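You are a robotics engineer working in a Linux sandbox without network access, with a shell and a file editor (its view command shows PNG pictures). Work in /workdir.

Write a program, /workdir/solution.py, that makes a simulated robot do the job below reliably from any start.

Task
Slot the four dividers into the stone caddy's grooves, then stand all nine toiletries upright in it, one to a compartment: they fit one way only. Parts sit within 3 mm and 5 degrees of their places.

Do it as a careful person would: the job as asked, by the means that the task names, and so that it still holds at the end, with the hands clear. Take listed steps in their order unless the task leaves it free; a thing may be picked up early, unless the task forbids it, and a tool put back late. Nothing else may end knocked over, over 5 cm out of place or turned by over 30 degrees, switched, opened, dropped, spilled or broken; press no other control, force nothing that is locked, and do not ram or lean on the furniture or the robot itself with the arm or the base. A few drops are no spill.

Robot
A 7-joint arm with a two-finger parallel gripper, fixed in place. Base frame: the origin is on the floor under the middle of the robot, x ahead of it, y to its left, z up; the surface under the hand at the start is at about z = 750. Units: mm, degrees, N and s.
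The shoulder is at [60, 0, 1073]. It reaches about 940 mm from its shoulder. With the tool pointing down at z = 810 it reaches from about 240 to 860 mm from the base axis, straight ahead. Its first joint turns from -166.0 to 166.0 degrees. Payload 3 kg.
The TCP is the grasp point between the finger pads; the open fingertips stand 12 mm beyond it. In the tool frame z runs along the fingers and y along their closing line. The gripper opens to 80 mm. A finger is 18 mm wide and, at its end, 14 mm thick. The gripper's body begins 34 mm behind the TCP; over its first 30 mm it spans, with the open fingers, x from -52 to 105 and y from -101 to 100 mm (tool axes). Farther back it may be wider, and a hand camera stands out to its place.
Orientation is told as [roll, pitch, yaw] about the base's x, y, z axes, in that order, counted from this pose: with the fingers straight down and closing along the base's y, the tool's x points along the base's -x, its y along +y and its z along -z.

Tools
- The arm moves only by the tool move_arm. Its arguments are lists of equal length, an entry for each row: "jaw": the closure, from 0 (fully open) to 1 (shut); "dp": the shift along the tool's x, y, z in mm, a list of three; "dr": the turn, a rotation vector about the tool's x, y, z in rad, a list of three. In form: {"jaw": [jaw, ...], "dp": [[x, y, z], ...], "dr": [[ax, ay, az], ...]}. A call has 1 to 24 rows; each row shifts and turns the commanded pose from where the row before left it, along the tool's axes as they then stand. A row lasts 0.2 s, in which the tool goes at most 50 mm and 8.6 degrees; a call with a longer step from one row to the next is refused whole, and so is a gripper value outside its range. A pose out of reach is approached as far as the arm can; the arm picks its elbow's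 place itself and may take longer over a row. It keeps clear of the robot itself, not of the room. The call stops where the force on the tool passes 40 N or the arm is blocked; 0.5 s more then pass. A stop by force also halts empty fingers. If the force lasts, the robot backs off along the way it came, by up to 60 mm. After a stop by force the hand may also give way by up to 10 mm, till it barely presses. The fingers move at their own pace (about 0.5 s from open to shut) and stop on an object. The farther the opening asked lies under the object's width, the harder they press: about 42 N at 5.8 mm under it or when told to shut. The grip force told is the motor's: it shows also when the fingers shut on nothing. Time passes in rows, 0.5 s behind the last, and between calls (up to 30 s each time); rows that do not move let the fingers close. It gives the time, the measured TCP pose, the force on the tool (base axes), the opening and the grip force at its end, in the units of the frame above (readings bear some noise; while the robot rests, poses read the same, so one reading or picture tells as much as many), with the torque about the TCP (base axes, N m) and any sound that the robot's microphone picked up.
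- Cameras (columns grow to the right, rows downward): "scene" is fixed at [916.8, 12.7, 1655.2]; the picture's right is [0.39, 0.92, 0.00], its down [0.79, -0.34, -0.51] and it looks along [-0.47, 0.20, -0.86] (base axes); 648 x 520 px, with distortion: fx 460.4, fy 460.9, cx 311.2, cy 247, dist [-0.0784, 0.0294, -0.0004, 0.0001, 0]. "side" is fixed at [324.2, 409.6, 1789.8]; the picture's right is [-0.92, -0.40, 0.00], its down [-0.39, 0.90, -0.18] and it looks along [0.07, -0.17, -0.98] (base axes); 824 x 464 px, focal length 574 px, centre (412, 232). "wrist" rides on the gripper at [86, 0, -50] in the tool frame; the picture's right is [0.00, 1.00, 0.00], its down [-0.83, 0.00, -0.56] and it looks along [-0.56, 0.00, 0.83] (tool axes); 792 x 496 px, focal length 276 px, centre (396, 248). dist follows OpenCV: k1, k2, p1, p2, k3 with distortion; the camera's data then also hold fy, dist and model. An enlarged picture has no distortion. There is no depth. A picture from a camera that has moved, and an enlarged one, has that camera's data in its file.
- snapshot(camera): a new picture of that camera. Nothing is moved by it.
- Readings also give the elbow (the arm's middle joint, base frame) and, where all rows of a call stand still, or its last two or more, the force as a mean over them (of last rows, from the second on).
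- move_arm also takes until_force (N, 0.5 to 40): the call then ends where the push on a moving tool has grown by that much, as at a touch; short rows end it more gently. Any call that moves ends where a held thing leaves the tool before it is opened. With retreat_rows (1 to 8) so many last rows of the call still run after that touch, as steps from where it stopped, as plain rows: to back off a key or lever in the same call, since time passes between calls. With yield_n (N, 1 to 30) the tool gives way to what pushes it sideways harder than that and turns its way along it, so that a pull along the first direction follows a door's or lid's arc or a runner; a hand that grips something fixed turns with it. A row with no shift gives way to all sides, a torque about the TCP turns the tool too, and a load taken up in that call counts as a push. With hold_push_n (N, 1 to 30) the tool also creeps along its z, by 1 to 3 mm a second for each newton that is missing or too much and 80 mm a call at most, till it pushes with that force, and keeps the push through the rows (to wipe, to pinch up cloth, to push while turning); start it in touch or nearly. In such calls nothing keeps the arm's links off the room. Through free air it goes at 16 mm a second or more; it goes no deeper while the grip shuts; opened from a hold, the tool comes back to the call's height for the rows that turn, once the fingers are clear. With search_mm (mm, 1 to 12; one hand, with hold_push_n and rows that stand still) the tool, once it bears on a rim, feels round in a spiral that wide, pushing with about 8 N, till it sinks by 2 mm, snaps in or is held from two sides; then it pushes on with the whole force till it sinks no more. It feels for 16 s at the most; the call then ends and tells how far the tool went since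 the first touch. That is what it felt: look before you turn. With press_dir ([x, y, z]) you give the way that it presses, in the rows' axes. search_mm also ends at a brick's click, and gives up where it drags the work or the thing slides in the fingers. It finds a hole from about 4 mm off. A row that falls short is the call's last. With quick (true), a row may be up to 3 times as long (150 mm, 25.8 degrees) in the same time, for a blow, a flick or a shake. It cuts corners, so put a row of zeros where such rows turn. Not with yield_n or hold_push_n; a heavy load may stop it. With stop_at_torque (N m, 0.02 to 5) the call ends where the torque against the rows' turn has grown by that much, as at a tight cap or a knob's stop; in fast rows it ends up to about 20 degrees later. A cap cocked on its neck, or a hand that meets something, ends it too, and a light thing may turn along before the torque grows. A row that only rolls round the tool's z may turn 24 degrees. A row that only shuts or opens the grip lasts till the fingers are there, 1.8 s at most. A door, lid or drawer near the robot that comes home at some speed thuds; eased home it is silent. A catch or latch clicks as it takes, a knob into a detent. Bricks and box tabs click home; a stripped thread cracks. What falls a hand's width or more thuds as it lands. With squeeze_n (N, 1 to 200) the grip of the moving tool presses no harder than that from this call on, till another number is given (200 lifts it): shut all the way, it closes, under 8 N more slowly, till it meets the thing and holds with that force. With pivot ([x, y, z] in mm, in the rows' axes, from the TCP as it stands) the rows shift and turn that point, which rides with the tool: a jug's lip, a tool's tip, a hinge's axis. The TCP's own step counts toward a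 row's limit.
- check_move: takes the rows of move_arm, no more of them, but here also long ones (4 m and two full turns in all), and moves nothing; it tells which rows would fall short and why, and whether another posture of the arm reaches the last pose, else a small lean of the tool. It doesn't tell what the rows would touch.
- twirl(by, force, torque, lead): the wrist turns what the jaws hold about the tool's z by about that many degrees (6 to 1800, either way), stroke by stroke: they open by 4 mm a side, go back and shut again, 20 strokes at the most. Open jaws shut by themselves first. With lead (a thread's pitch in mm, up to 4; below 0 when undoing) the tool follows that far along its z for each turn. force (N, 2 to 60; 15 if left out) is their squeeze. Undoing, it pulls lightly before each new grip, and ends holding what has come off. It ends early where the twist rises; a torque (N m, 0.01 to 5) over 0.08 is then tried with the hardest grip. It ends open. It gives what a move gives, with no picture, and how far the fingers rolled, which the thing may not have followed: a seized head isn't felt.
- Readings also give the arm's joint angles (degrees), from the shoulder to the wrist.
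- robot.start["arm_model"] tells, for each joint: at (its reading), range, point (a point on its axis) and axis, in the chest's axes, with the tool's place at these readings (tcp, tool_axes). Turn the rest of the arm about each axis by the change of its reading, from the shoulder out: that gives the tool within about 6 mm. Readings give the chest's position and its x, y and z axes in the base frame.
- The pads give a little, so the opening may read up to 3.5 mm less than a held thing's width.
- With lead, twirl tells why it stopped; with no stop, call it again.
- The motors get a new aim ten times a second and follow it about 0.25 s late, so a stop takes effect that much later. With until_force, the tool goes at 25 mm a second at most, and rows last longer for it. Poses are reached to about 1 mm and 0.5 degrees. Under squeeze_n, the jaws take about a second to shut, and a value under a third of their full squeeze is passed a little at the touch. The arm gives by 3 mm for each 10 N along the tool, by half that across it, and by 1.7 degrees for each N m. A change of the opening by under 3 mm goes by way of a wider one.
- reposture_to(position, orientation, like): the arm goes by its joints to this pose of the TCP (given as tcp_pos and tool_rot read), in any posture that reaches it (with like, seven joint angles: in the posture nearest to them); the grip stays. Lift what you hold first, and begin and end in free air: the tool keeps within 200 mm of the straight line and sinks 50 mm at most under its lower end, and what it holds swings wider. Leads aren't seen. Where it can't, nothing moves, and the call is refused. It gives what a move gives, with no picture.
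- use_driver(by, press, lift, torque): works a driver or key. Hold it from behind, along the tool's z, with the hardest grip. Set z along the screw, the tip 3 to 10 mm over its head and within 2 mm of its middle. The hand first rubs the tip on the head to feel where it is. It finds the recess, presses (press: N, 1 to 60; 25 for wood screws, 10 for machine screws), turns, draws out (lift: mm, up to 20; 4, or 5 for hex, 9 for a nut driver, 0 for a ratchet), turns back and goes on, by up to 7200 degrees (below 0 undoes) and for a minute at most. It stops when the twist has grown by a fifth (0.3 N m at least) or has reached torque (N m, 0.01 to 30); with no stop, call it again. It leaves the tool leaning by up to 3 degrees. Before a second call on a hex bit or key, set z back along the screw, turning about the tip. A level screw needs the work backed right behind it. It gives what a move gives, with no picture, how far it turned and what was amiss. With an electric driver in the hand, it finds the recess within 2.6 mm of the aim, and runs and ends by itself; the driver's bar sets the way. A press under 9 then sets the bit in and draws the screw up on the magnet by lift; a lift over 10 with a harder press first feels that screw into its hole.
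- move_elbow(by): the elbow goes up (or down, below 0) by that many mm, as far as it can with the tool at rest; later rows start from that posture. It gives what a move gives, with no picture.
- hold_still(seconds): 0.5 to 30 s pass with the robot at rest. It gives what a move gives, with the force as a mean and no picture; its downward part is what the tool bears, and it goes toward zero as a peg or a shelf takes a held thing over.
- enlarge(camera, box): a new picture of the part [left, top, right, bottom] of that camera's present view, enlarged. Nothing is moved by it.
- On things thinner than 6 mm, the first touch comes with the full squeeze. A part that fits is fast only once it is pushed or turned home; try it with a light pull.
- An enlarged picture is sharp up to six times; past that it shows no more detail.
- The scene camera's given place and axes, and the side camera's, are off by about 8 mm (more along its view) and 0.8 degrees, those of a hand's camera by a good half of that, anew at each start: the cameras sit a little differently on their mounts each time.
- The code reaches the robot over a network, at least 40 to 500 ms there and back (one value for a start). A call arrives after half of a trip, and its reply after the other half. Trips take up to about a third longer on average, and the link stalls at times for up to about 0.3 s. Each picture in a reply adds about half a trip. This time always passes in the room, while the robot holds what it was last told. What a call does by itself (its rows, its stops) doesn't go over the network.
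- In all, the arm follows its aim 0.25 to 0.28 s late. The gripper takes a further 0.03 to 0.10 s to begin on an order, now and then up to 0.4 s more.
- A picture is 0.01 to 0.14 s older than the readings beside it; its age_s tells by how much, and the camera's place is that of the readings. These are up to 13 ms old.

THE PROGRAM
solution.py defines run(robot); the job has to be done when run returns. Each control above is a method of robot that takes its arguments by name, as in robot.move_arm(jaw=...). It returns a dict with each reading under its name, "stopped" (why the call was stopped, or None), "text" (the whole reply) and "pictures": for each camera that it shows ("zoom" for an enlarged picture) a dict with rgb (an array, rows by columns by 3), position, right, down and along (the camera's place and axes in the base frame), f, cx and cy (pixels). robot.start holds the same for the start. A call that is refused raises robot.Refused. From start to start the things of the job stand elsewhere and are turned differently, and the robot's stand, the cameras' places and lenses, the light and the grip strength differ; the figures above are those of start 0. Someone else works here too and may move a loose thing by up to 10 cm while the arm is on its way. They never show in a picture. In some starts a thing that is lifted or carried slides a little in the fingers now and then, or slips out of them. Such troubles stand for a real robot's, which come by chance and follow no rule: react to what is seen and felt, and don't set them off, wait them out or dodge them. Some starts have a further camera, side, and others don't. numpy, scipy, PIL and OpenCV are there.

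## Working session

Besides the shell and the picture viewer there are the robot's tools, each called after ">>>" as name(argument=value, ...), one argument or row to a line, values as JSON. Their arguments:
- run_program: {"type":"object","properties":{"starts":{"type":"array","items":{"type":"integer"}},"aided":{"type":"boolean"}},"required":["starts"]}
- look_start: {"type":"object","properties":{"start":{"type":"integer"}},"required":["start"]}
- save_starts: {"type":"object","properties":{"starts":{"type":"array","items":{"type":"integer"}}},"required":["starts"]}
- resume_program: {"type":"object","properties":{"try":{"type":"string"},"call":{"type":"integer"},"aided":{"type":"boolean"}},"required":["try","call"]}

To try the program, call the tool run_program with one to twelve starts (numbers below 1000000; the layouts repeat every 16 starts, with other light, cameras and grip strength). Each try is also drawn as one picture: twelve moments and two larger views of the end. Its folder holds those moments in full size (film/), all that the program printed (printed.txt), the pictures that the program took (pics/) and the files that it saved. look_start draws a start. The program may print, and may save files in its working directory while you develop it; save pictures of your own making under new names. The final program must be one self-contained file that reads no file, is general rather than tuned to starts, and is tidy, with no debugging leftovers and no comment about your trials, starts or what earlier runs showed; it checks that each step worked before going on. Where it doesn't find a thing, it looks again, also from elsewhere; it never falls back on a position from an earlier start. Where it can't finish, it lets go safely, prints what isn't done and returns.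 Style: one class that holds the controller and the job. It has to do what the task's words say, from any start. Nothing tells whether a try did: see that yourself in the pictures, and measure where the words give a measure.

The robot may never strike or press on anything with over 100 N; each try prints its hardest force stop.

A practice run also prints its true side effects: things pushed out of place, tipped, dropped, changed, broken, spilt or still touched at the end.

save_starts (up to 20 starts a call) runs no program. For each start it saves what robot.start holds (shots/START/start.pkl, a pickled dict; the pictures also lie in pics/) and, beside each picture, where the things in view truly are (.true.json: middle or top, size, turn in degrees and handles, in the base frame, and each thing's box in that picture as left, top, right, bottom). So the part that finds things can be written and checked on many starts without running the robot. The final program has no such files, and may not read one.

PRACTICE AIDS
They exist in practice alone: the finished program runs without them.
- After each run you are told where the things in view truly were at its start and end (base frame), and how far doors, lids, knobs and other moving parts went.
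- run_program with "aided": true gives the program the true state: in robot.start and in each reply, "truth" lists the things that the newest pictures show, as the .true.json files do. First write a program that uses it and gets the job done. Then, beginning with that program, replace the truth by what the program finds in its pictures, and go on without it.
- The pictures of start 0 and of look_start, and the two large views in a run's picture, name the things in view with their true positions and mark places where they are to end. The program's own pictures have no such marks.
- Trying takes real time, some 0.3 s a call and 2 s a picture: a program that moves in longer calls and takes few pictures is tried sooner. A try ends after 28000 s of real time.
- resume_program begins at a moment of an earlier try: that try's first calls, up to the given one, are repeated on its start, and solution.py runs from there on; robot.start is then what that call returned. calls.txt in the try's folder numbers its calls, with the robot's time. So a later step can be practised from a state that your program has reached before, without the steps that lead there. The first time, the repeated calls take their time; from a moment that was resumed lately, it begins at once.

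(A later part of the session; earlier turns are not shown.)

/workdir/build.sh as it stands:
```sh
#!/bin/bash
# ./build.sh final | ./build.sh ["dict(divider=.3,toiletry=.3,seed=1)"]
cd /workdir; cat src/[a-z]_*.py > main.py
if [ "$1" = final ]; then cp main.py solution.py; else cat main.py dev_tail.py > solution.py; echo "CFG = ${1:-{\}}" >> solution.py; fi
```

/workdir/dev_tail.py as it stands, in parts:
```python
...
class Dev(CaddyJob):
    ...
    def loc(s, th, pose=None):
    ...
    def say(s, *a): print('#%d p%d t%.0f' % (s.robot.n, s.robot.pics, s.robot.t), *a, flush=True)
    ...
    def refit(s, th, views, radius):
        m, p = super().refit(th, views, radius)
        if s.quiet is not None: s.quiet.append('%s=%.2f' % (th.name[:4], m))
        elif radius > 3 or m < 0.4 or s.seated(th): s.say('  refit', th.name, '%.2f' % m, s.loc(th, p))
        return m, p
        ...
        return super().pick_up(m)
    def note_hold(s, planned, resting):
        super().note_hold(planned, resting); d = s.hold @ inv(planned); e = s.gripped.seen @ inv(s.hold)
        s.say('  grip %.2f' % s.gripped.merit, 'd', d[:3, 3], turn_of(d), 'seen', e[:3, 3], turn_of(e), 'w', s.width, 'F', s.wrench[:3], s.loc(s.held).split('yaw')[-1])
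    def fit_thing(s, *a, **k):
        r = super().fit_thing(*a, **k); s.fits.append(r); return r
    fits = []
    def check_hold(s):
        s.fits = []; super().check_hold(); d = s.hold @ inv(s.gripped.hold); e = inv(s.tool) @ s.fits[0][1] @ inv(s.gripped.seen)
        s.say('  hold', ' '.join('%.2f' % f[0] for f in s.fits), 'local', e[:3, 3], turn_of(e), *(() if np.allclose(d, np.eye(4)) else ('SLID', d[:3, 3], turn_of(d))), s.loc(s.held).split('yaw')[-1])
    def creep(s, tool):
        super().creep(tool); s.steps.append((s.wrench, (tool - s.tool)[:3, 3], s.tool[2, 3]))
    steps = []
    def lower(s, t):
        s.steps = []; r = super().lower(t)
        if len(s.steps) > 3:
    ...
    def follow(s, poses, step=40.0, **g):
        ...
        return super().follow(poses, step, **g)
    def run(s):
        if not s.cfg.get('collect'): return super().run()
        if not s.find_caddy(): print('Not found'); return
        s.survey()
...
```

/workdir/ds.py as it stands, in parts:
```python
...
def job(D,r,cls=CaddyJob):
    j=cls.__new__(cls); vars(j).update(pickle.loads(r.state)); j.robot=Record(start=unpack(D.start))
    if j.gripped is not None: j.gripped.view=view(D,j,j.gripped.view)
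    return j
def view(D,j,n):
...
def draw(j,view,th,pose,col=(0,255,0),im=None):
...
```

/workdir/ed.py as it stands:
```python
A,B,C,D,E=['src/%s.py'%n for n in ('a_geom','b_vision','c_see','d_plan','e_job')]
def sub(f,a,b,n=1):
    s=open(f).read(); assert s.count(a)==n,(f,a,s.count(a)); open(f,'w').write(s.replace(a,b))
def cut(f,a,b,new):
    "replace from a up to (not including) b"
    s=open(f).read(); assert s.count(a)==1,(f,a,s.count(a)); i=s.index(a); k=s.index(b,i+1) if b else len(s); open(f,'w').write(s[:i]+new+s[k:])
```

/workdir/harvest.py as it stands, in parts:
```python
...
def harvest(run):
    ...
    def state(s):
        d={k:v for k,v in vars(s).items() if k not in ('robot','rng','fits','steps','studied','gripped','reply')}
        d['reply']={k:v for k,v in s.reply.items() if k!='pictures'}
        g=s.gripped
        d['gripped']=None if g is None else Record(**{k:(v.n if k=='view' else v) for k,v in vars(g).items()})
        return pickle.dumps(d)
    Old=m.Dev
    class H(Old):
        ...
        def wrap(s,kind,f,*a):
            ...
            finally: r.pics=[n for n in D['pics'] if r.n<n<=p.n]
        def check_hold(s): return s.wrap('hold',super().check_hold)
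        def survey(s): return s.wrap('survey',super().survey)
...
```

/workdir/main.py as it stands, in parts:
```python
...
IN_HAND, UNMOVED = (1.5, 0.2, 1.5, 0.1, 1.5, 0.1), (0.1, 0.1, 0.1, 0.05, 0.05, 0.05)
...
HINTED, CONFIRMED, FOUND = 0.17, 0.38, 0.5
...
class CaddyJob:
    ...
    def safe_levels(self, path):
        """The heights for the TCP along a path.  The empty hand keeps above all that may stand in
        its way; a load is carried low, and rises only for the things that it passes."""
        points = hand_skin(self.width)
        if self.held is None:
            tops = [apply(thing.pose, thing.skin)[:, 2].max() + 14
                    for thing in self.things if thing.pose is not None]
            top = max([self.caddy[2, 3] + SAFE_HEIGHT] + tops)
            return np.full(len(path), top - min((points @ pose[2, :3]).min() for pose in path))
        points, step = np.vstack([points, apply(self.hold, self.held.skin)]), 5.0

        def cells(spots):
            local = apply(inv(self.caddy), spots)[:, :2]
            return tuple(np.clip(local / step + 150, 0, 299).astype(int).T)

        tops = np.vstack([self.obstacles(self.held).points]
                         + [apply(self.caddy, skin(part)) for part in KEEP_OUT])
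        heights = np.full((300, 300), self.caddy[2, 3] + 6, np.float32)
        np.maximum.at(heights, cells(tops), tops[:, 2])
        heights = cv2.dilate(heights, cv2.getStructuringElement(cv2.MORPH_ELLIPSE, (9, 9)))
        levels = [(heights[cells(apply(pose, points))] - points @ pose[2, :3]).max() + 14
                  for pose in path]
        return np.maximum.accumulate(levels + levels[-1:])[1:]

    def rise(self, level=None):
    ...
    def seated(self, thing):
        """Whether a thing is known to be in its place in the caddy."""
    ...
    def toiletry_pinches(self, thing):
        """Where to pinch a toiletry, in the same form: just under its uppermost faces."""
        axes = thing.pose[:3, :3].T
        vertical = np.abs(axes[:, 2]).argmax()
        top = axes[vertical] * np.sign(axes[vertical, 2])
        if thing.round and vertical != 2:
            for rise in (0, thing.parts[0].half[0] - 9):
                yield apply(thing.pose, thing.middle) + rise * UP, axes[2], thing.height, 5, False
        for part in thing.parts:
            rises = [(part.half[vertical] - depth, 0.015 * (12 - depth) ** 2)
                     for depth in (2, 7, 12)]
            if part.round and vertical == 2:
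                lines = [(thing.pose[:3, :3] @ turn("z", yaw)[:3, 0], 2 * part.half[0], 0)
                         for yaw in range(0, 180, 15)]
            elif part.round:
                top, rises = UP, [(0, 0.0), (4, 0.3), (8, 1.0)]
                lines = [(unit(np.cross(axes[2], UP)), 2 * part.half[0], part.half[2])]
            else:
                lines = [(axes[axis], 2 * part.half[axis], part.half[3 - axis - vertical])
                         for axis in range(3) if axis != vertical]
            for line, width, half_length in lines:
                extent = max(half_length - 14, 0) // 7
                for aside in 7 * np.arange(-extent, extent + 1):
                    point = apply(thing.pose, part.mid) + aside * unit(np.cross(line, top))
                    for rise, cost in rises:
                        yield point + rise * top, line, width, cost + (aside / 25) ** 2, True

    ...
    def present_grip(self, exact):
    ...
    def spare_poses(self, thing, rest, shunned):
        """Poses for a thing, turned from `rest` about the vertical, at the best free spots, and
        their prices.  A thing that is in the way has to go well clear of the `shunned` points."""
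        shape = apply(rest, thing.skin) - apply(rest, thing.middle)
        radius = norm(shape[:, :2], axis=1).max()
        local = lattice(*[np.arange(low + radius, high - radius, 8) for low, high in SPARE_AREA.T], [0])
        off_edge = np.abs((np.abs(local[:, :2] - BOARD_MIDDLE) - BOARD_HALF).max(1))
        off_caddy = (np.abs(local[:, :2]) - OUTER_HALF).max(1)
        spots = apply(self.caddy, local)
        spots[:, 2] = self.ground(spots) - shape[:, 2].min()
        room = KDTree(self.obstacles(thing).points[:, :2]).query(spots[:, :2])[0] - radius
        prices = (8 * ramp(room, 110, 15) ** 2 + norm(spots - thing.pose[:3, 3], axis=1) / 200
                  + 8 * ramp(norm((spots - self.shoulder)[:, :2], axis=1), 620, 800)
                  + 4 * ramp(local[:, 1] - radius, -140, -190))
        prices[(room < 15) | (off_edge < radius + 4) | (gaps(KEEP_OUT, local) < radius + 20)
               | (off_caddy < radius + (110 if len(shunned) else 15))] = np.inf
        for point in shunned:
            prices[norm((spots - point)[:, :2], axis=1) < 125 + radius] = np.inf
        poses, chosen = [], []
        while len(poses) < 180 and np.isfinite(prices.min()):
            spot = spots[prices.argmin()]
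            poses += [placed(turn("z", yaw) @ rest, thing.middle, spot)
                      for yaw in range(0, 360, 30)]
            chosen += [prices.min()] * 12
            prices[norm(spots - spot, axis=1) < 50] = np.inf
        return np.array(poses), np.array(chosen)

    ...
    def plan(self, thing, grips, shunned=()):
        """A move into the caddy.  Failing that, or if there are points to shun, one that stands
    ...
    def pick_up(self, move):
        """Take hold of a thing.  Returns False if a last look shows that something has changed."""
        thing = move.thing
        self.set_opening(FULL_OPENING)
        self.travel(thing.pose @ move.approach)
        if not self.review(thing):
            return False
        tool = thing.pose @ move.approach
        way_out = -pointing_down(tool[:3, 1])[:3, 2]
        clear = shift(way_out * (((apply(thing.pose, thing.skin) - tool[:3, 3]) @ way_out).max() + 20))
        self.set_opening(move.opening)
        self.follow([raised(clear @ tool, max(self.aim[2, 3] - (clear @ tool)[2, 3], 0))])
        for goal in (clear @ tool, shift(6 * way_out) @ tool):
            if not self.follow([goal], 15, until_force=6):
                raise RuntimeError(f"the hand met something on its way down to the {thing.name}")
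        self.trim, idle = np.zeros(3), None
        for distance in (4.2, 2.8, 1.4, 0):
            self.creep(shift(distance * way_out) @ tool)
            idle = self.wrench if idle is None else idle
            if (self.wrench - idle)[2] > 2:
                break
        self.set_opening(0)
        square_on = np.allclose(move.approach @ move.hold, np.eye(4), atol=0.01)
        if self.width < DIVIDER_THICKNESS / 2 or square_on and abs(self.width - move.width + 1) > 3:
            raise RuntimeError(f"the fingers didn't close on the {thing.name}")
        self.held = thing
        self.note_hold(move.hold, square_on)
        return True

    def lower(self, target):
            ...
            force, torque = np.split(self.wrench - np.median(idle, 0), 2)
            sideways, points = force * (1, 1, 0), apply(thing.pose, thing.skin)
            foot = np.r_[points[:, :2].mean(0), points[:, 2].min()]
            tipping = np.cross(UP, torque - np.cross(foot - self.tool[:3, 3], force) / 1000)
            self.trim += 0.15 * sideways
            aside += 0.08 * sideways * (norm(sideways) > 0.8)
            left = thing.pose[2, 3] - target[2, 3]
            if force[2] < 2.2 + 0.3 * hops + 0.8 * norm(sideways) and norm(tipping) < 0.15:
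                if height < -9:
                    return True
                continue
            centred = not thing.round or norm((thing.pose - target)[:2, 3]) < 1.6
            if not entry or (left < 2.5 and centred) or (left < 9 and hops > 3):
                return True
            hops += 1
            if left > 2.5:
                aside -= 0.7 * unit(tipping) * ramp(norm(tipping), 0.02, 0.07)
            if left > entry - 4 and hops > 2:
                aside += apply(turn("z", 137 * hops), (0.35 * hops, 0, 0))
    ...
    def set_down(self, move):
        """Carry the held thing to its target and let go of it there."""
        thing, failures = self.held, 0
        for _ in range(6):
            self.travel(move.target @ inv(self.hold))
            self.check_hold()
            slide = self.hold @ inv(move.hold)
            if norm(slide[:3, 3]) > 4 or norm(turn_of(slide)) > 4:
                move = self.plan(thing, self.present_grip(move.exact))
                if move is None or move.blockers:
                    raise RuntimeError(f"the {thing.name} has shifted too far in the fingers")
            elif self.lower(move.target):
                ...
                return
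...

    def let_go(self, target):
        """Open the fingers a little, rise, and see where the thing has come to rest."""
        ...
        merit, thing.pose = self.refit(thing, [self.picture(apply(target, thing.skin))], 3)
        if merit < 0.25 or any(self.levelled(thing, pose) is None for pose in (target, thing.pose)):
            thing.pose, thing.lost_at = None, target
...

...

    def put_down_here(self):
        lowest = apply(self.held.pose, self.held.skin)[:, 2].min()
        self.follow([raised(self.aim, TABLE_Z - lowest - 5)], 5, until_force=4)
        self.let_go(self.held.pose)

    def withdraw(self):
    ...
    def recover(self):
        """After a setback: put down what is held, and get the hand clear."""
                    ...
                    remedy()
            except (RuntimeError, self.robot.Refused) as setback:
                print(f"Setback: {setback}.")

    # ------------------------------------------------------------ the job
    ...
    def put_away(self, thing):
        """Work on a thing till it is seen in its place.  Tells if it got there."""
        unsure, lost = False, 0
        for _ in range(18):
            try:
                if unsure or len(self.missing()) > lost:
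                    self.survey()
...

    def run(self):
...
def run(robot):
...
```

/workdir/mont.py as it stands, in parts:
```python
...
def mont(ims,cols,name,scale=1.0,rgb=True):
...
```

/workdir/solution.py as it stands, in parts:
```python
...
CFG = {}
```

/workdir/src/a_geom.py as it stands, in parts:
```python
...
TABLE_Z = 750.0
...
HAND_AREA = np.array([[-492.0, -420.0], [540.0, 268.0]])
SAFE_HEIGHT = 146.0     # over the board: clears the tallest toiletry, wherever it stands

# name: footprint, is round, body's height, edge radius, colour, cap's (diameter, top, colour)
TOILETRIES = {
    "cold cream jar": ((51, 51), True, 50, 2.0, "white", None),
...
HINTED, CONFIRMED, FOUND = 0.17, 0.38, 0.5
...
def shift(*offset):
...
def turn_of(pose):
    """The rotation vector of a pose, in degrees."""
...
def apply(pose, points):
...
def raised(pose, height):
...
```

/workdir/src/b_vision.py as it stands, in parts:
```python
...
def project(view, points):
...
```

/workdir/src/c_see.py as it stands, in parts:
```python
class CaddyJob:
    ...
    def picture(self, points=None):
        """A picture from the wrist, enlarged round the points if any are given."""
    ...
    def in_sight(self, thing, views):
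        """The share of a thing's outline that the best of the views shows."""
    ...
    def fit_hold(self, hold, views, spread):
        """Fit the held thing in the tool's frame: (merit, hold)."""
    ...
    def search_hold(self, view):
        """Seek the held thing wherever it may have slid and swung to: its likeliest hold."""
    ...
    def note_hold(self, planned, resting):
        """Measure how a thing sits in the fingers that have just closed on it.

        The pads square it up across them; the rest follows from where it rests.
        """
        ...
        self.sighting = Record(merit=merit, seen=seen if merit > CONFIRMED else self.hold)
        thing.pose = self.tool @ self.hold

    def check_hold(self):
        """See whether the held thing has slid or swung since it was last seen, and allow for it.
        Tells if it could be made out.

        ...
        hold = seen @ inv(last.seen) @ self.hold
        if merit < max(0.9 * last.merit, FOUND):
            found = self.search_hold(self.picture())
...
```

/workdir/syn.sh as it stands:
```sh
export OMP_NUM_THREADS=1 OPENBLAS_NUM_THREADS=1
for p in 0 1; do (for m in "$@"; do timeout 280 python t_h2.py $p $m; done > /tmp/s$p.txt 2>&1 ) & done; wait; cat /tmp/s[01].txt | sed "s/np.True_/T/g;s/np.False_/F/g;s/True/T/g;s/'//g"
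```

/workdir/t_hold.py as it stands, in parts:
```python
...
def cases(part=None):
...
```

```bash
cd /workdir; python - <<'E'
from ed import *
sub(C,"        if merit < max(0.9 * last.merit, FOUND):","        if merit < max(0.9 * last.merit, FOUND) or self.held.notches:")
E
./build.sh; bash syn.sh real "(6,3)" | grep -v "swing -\?0.0 " | cut -c1-250
```

```text
7 252 cold  T pics 1 true [0.1 1.  0.4] dt -0 err [ 1.5 -1.4 -1.1] swing -0.5 m 0.56->0.85 cpu 0.0
5 127 short T pics 3 true [-0.  -0.3  0.5] dt 1 err [ 0.1  0.3 -0.3] swing 0.4 m 0.84->0.85 cpu 0.9
5 336 lip b T pics 3 true [15.6  0.1 35.1] dt -80 err [ 0.7  0.3 -0.4] swing 77.2 m 0.78->0.79 cpu 1.3
5 340 lip b T pics 3 true [19.1  1.9 33.8] dt -86 err [-4.  -1.1  0.3] swing 75.2 m 0.78->0.63 cpu 1.3
5 751 hair  T pics 3 true [-0.  -0.3 11.3] dt 1 err [ 0.1 -0.3  0.2] swing 0.3 m 0.85->0.69 cpu 1.4
5 793 hair  T pics 3 true [ 1.1  0.9 11.7] dt 0 err [ 0.7 -0.5 -0.4] swing 1.3 m 0.85->0.71 cpu 1.5
5 834 hair  T pics 3 true [-1.4 -0.2 11.6] dt -1 err [ 1.1  0.2 -0.3] swing -0.6 m 0.85->0.68 cpu 1.5
5 836 hair  T pics 3 true [-1.1  0.5 11.9] dt -0 err [ 0.6 -0.7 -0.4] swing -0.6 m 0.85->0.82 cpu 1.4
5 838 hair  T pics 3 true [-1.1 -0.  11.2] dt 1 err [ 0.7 -0.1  0.2] swing -0.6 m 0.85->0.92 cpu 1.5
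5 841 hair  T pics 3 true [-0.9  0.1 11.4] dt -1 err [ 0.4 -0.2  0.1] swing -0.6 m 0.85->0.91 cpu 1.5
(6,3) 43 median 1.0 bad [(19.3, long , T), (9.0, long , T), (5.6, short, T), (4.8, hair , T), (4.5, long , T), (4.2, short, T), (3.1, nail , T), (2.7, short, T), (2.7, lip b, T)]
1 652 rose  T pics 1 true [-1.2  0.2 -0.8] dt -0 err [ 0.5 -0.3  0.9] swing -0.6 m 0.75->0.84 cpu 0.1
2 229 short T pics 3 true [-1.  -0.9  4.1] dt 4 err [ 0.8  0.9 -1.4] swing -2.8 m 0.87->0.69 cpu 0.9
2 532 scent T pics 3 true [-30.7   0.5  12.5] dt 34 err [ 0.4 -0.3 -5.2] swing -46.8 m 0.88->0.60 cpu 1.3
2 631 scent T pics 3 true [-23.9   0.7   9.6] dt 35 err [-0.4 -0.3 -4.6] swing -42.8 m 0.70->0.68 cpu 1.4
2 634 scent T pics 3 true [-24.2   0.8  10. ] dt -34 err [ 2.1 -1.2 -4.3] swing -40.2 m 0.70->0.67 cpu 1.4
2 636 scent T pics 3 true [-24.3   0.2   9.7] dt 34 err [-2.4  0.2 -2.3] swing -43.4 m 0.70->0.61 cpu 1.4
24 80 long  T pics 3 true [ 0.3 -1.1  0.1] dt -0 err [0.2 1.1 0.8] swing -0.4 m 0.76->0.85 cpu 0.8
24 233 short T pics 3 true [-0.2  0.4  0.6] dt -0 err [-1.4 -0.3 -3.7] swing -4.0 m 0.84->0.74 cpu 0.9
24 663 rose  T pics 1 true [ 0.  -0.1  0.4] dt 0 err [ 0.3 -0.1 -0.9] swing 0.5 m 0.81->0.77 cpu 0.1
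(6,3) 52 median 1.3 bad [(45.7, hair , T), (20.0, scent, T), (13.0, short, T), (9.7, long , T), (8.5, long , T), (7.2, short, T), (7.0, long , T), (4.4, lip b, T), (3.6, short, T), (3.6, short, T), (3.3, nail , T), (3.0, rose , T)]
```

```bash
cd /workdir; cat > t_h3.py <<'E'
from t_hold import *
L=[]
for r,j,th,g,v in cases():
    if (r.run[9:],r.n) not in (('24',233),('2',229)): continue
    tool=j.tool; j.tool=g.tool; m0,seen=j.fit_hold(g.hold,[g.view],IN_HAND); j.tool=tool
    j.hold=g.hold; j.sighting=Record(merit=m0,seen=seen); j.picture=lambda *a: v
    print([round(j.fit_hold(h,[v],s)[0],2) for h in (g.hold,seen) for s in (UNMOVED,IN_HAND)])
    ok=j.check_hold()
    c=int(project(v,tool[:3,3])[0])
    for im in (g.view.rgb.astype(np.uint8),v.rgb.astype(np.uint8),draw(j,v,th,tool@seen),draw(j,v,th,tool@j.hold,(255,0,0))): L.append(cv2.resize(im[:,c-55:c+55],None,fx=2,fy=2))
mont.mont(L,8,'a')
E
python t_h3.py
```

```text
[np.float64(0.33), np.float64(0.7), np.float64(0.31), np.float64(0.69)]
[np.float64(0.56), np.float64(0.6), np.float64(0.62), np.float64(0.62)]
```

View /workdir/v/a.png

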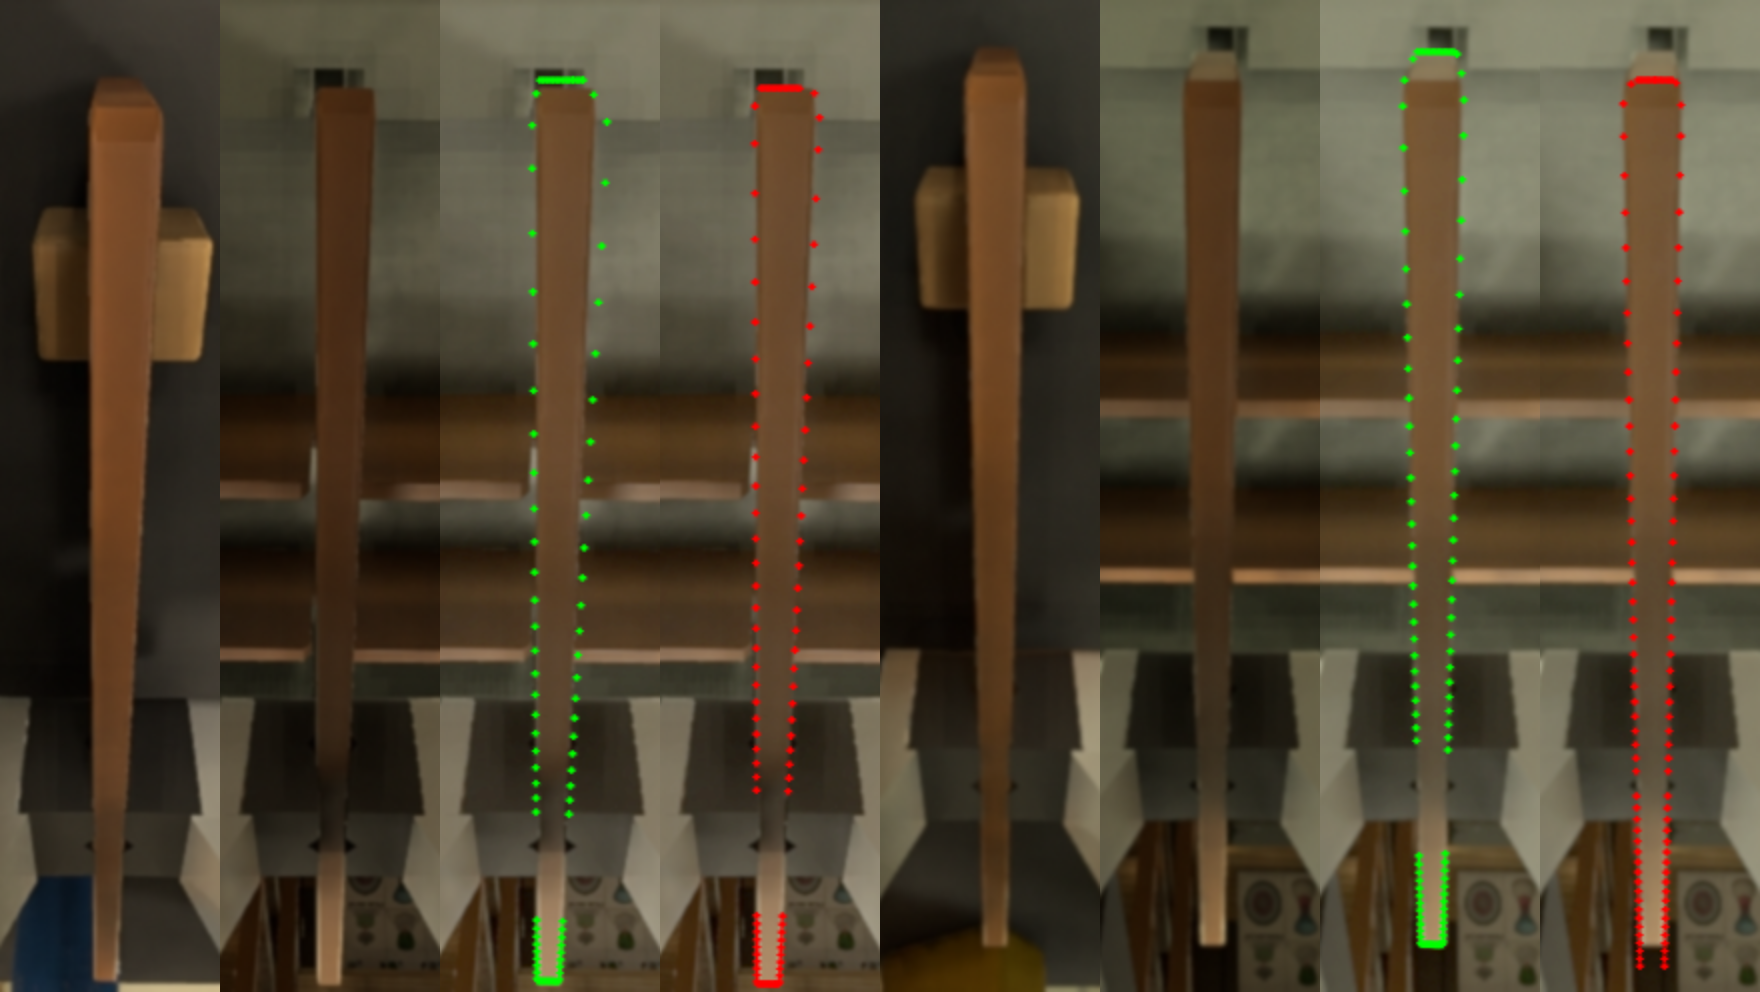

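```bash
cd /workdir; python - <<'E'
from ed import *
cut(C,'    def check_hold(self',None,'''    def check_hold(self, margin=0.18):
        """See whether the held thing has slid or swung since it was last seen, and allow for it
        if that fits better by the margin.  Tells if the thing could be made out.

        A slight shift is taken relative to the last sighting, so that the fit's own bias cancels.
        """
        last = self.sighting
        views = [self.picture(apply(self.tool @ self.hold, self.held.skin))]
        unmoved = max(self.fit_hold(hold, views, UNMOVED)[0] for hold in (last.seen, self.hold))
        if unmoved > max(last.merit, FOUND) - margin / 2:
            return True
        merit, seen = self.fit_hold(last.seen, views, IN_HAND)
        hold, found = seen @ inv(last.seen) @ self.hold, self.search_hold(self.picture())
        views = [self.picture(apply(self.tool @ found, self.held.skin))]
        better, found = self.fit_hold(found, views, IN_HAND)
        if better > merit + 0.05:
            merit, seen, hold = better, found, found
        if merit > max(unmoved + margin, CONFIRMED):
            self.hold, self.sighting = hold, Record(merit=merit, seen=seen)
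        self.held.pose = self.tool @ self.hold
        return max(merit, unmoved) > max(0.55 * last.merit, 0.7 * CONFIRMED)
''')
# carrying
sub(D,'''        levels = [(heights[cells(apply(pose, points))] - points @ pose[2, :3]).max() + 14
                  for pose in path]
        return np.maximum.accumulate(levels + levels[-1:])[1:]
''','''        if any(thing.pose is None for thing in self.toiletries):
            heights = np.maximum(heights, self.caddy[2, 3] + SAFE_HEIGHT - CARRY_CLEARANCE)
        middle = apply(self.hold, self.held.middle)
        levels = [(heights[cells(apply(pose, points))] - points @ pose[2, :3]).max()
                  + CARRY_CLEARANCE + 1.8 * norm(pose[:2, :3] @ middle) for pose in path]
        return np.maximum.accumulate([self.aim[2, 3]] + levels + levels[-1:])[2:]
''')
sub(D,'''its way; a load is carried low, and rises only for the things that it passes."""''','''its way.  A load is carried low, with room to slide and to swing down; it rises for the
        things that it passes, and never sinks."""''')
sub(A,'''
# name: footprint''','''CARRY_CLEARANCE = 26.0

# name: footprint''')
sub(A,'''wherever it stands
''','''wherever it stands
''')
sub(D,'''                    for rise, cost in rises:
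                        yield point + rise * top, line, width, cost + (aside / 25) ** 2, True''','''                    lever = norm(np.cross(point - apply(thing.pose, thing.parts[0].mid), top))
                    for rise, cost in rises:
                        yield point + rise * top, line, width, cost + (lever / 22) ** 2, True''')
sub(D,"norm(spots - thing.pose[:3, 3], axis=1) / 200","norm(spots - thing.pose[:3, 3], axis=1) / 120")
sub(E,'''        for goal in (clear @ tool, shift(6 * way_out) @ tool):
            if not self.follow([goal], 15, until_force=6):
                raise RuntimeError(f"the hand met something on its way down to the {thing.name}")
''','''        if not (self.follow([clear @ tool], 15, until_force=6) and self.still_there(thing)
                and self.follow([shift(6 * way_out) @ tool], 15, until_force=6)):
            raise RuntimeError(f"the {thing.name} isn't clear to take where it was seen")
''')
sub(E,'''            raise RuntimeError(f"the fingers didn't close on the {thing.name}")
        self.held = thing
        self.note_hold(move.hold, square_on)
        return True
''','''            thing.pose, thing.lost_at = None, thing.pose
            raise RuntimeError(f"the fingers didn't close on the {thing.name}")
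        self.held = thing
        self.note_hold(move.hold, square_on)
        if square_on and self.sighting.merit < HINTED:
            self.held, thing.pose, thing.lost_at = None, None, thing.pose
            raise RuntimeError(f"the {thing.name} doesn't sit in the fingers as it should")
        return True
''')
sub(E,'''                if height < -9:
                    return True
''','''                if height < -9:
                    return not entry and self.touch_down()
''')
sub(E,'''            self.check_hold()
            slide = self.hold @ inv(move.hold)
            if norm(slide[:3, 3]) > 4 or norm(turn_of(slide)) > 4:
                move = self.plan(thing, self.present_grip(move.exact))
''','''            seen = self.check_hold(0.08 if failures else 0.18)
            slide = self.hold @ inv(move.hold)
            swing = norm(turn_of(slide))
            if norm(slide[:3, 3]) > 4 or swing > 4 or (move.exact and not seen):
                move = self.plan(thing, self.present_grip(move.exact and seen and swing < 8))
''')
sub(E,'''    def put_down_here(self):
        lowest = apply(self.held.pose, self.held.skin)[:, 2].min()
        self.follow([raised(self.aim, TABLE_Z - lowest - 5)], 5, until_force=4)
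        self.let_go(self.held.pose)
''','''    def touch_down(self):
        """Sink slowly till the held thing or the hand meets something.  Tells if they did."""
        return not self.follow([raised(self.aim, TABLE_Z - self.aim[2, 3])], 2.5, until_force=3)

    def put_down_here(self):
        self.touch_down()
        self.let_go(self.held.pose)
''')
sub(E,"if merit < 0.25 or any(","if merit < CONFIRMED or any(")
sub(E,"            except (RuntimeError, self.robot.Refused) as setback:\n                print(f\"Setback: {setback}.\")\n                self.recover()","            except (RuntimeError, self.robot.Refused) as setback:\n                print(f\"Setback: {setback}.\")\n                self.recover()")
sub(E,'''        for _ in range(18):
            try:
''','''        for _ in range(24):
            if self.reply["time"] > TIME_ALLOWED:
                break
            try:
''')
sub(A,'''CARRY_CLEARANCE = 26.0
''','''CARRY_CLEARANCE = 26.0
TIME_ALLOWED = 7000.0
''')
T='dev_tail.py'
cut(T,"    def note_hold(s,","    def creep(s","""    def note_hold(s, planned, resting):
        super().note_hold(planned, resting); d = s.hold @ inv(planned); e = s.sighting.seen @ inv(s.hold)
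        s.say('  grip %.2f' % s.sighting.merit, 'd', d[:3, 3], turn_of(d), 'w', s.width, 'F', s.wrench[:3], s.loc(s.held).split('yaw')[-1])
    def fit_hold(s, *a, **k):
        r = super().fit_hold(*a, **k); s.fits = s.fits + [r[0]]; return r
    fits = []
    def still_there(s, th):
        r = super().still_there(th)
        if not r: s.say('  NOT THERE', s.loc(th))
        return r
    def check_hold(s, *a):
        s.fits = []; h = s.hold; r = super().check_hold(*a); d = s.hold @ inv(h); f = s.fits
        s.say('  hold', r, ' '.join('%.2f' % x for x in (f[:3] + f[3:][-1:])), *(() if np.allclose(d, np.eye(4)) else ('SLID', d[:3, 3], turn_of(d))), s.loc(s.held).split('yaw')[-1]); return r
""")
sub(T,"elif radius > 3 or m < 0.4 or s.seated(th)","elif radius > 3 or m < 0.45 or s.seated(th)")
E
grep -n "CARRY\|SAFE_H" src/a_geom.py; ./build.sh; bash syn.sh real "(6,3)" | grep -v "swing -\?0.0 " | cut -c1-200 | grep -v "^5 [78]\|^2 6"
```

```text
32:SAFE_HEIGHT = 146.0     # over the board: clears the tallest toiletry, wherever it stands
33:CARRY_CLEARANCE = 26.0
5 336 lip b T pics 3 true [15.6  0.1 35.1] dt -80 err [ 0.7  0.3 -0.4] swing 77.2 m 0.78->0.79 cpu 1.4
5 340 lip b T pics 3 true [19.1  1.9 33.8] dt -86 err [-4.  -1.1  0.3] swing 75.2 m 0.78->0.63 cpu 1.4
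(6,3) 43 median 1.0 bad [(19.3, long , T), (7.7, cold , T), (5.6, short, T), (4.8, hair , T), (4.5, long , T), (4.2, short, T), (3.1, nail , T), (2.9, long , T), (2.7, short, T), (2.7, lip b, T)]
2 229 short T pics 3 true [-1.  -0.9  4.1] dt 4 err [ 0.8  0.9 -1.4] swing -2.8 m 0.87->0.69 cpu 0.9
2 532 scent T pics 3 true [-30.7   0.5  12.5] dt 34 err [ 0.4 -0.3 -5.2] swing -46.8 m 0.88->0.60 cpu 1.4
(6,3) 52 median 1.3 bad [(45.7, hair , T), (20.0, scent, T), (13.0, short, T), (10.1, long , T), (7.2, short, T), (7.0, long , T), (4.4, lip b, T), (3.6, short, T), (3.6, short, T), (3.3, nail , T), (
```

```bash
cd /workdir; python - <<'E'
from ed import *
sub(C,'''        """Measure how a thing sits in the fingers that have just closed on it.
''','''        """Measure how a thing sits in the fingers that have just closed on it.  Tells if that is
        about as planned.
''')
sub(C,'''        thing.pose = self.tool @ self.hold

    def check_hold''','''        thing.pose = self.tool @ self.hold
        return merit > HINTED or not resting or self.in_sight(thing, views) < 0.25

    def check_hold''')
sub(E,'''        self.note_hold(move.hold, square_on)
        if square_on and self.sighting.merit < HINTED:
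''','''        if not self.note_hold(move.hold, square_on):
''')
T='dev_tail.py'
sub(T,"        super().note_hold(planned, resting); d =","        r = super().note_hold(planned, resting); d =")
sub(T,"s.loc(s.held).split('yaw')[-1])\n    def fit_hold","s.loc(s.held).split('yaw')[-1]); return r\n    def fit_hold")
sub(T,"    def run(s):\n","""    def put_away(s, th):
        if s.cfg.get('only') and not th.notches: raise SystemExit('dividers done')
        return super().put_away(th)
    def run(s):
""")
sub('harvest.py',"""        g=s.gripped
        d['gripped']=None if g is None else Record(**{k:(v.n if k=='view' else v) for k,v in vars(g).items()})
""","")
sub('harvest.py',"def check_hold(s): return s.wrap('hold',super().check_hold)","def check_hold(s,*a): return s.wrap('hold',super().check_hold,*a)")
sub('ds.py',"if j.gripped is not None:","if getattr(j,'gripped',None) is not None:")
E
./build.sh "dict(divider=.5,seed=1,late=1,limit=1500,only=1)"; python t_plan.py 2>&1 | tail -3 | cut -c1-200
```

```text
14 0 moves 15 4s worst 1.1 hair ->[-240  -52] c2 t0/0 s533/514; nail ->[ 262 -118] c33 t45/45 s714/566!1/6(sp706)
15 0 moves 15 4s worst 0.9 soap ->[-245  -25] c7 t10/10 s543/561; cotto c12 t20/20 s708/662; hair ->[-392 -108] c19 t45/45 s664/516
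15 1 moves 16 5s worst 0.9 soap ->[-237  -25] c7 t0/0 s575/592; cotto c12 t20/20 s708/662; hair ->[-161   24]L c74 t0/0 s681/633; hair ->[-320  -92] c19 t45/45 s629/526
```

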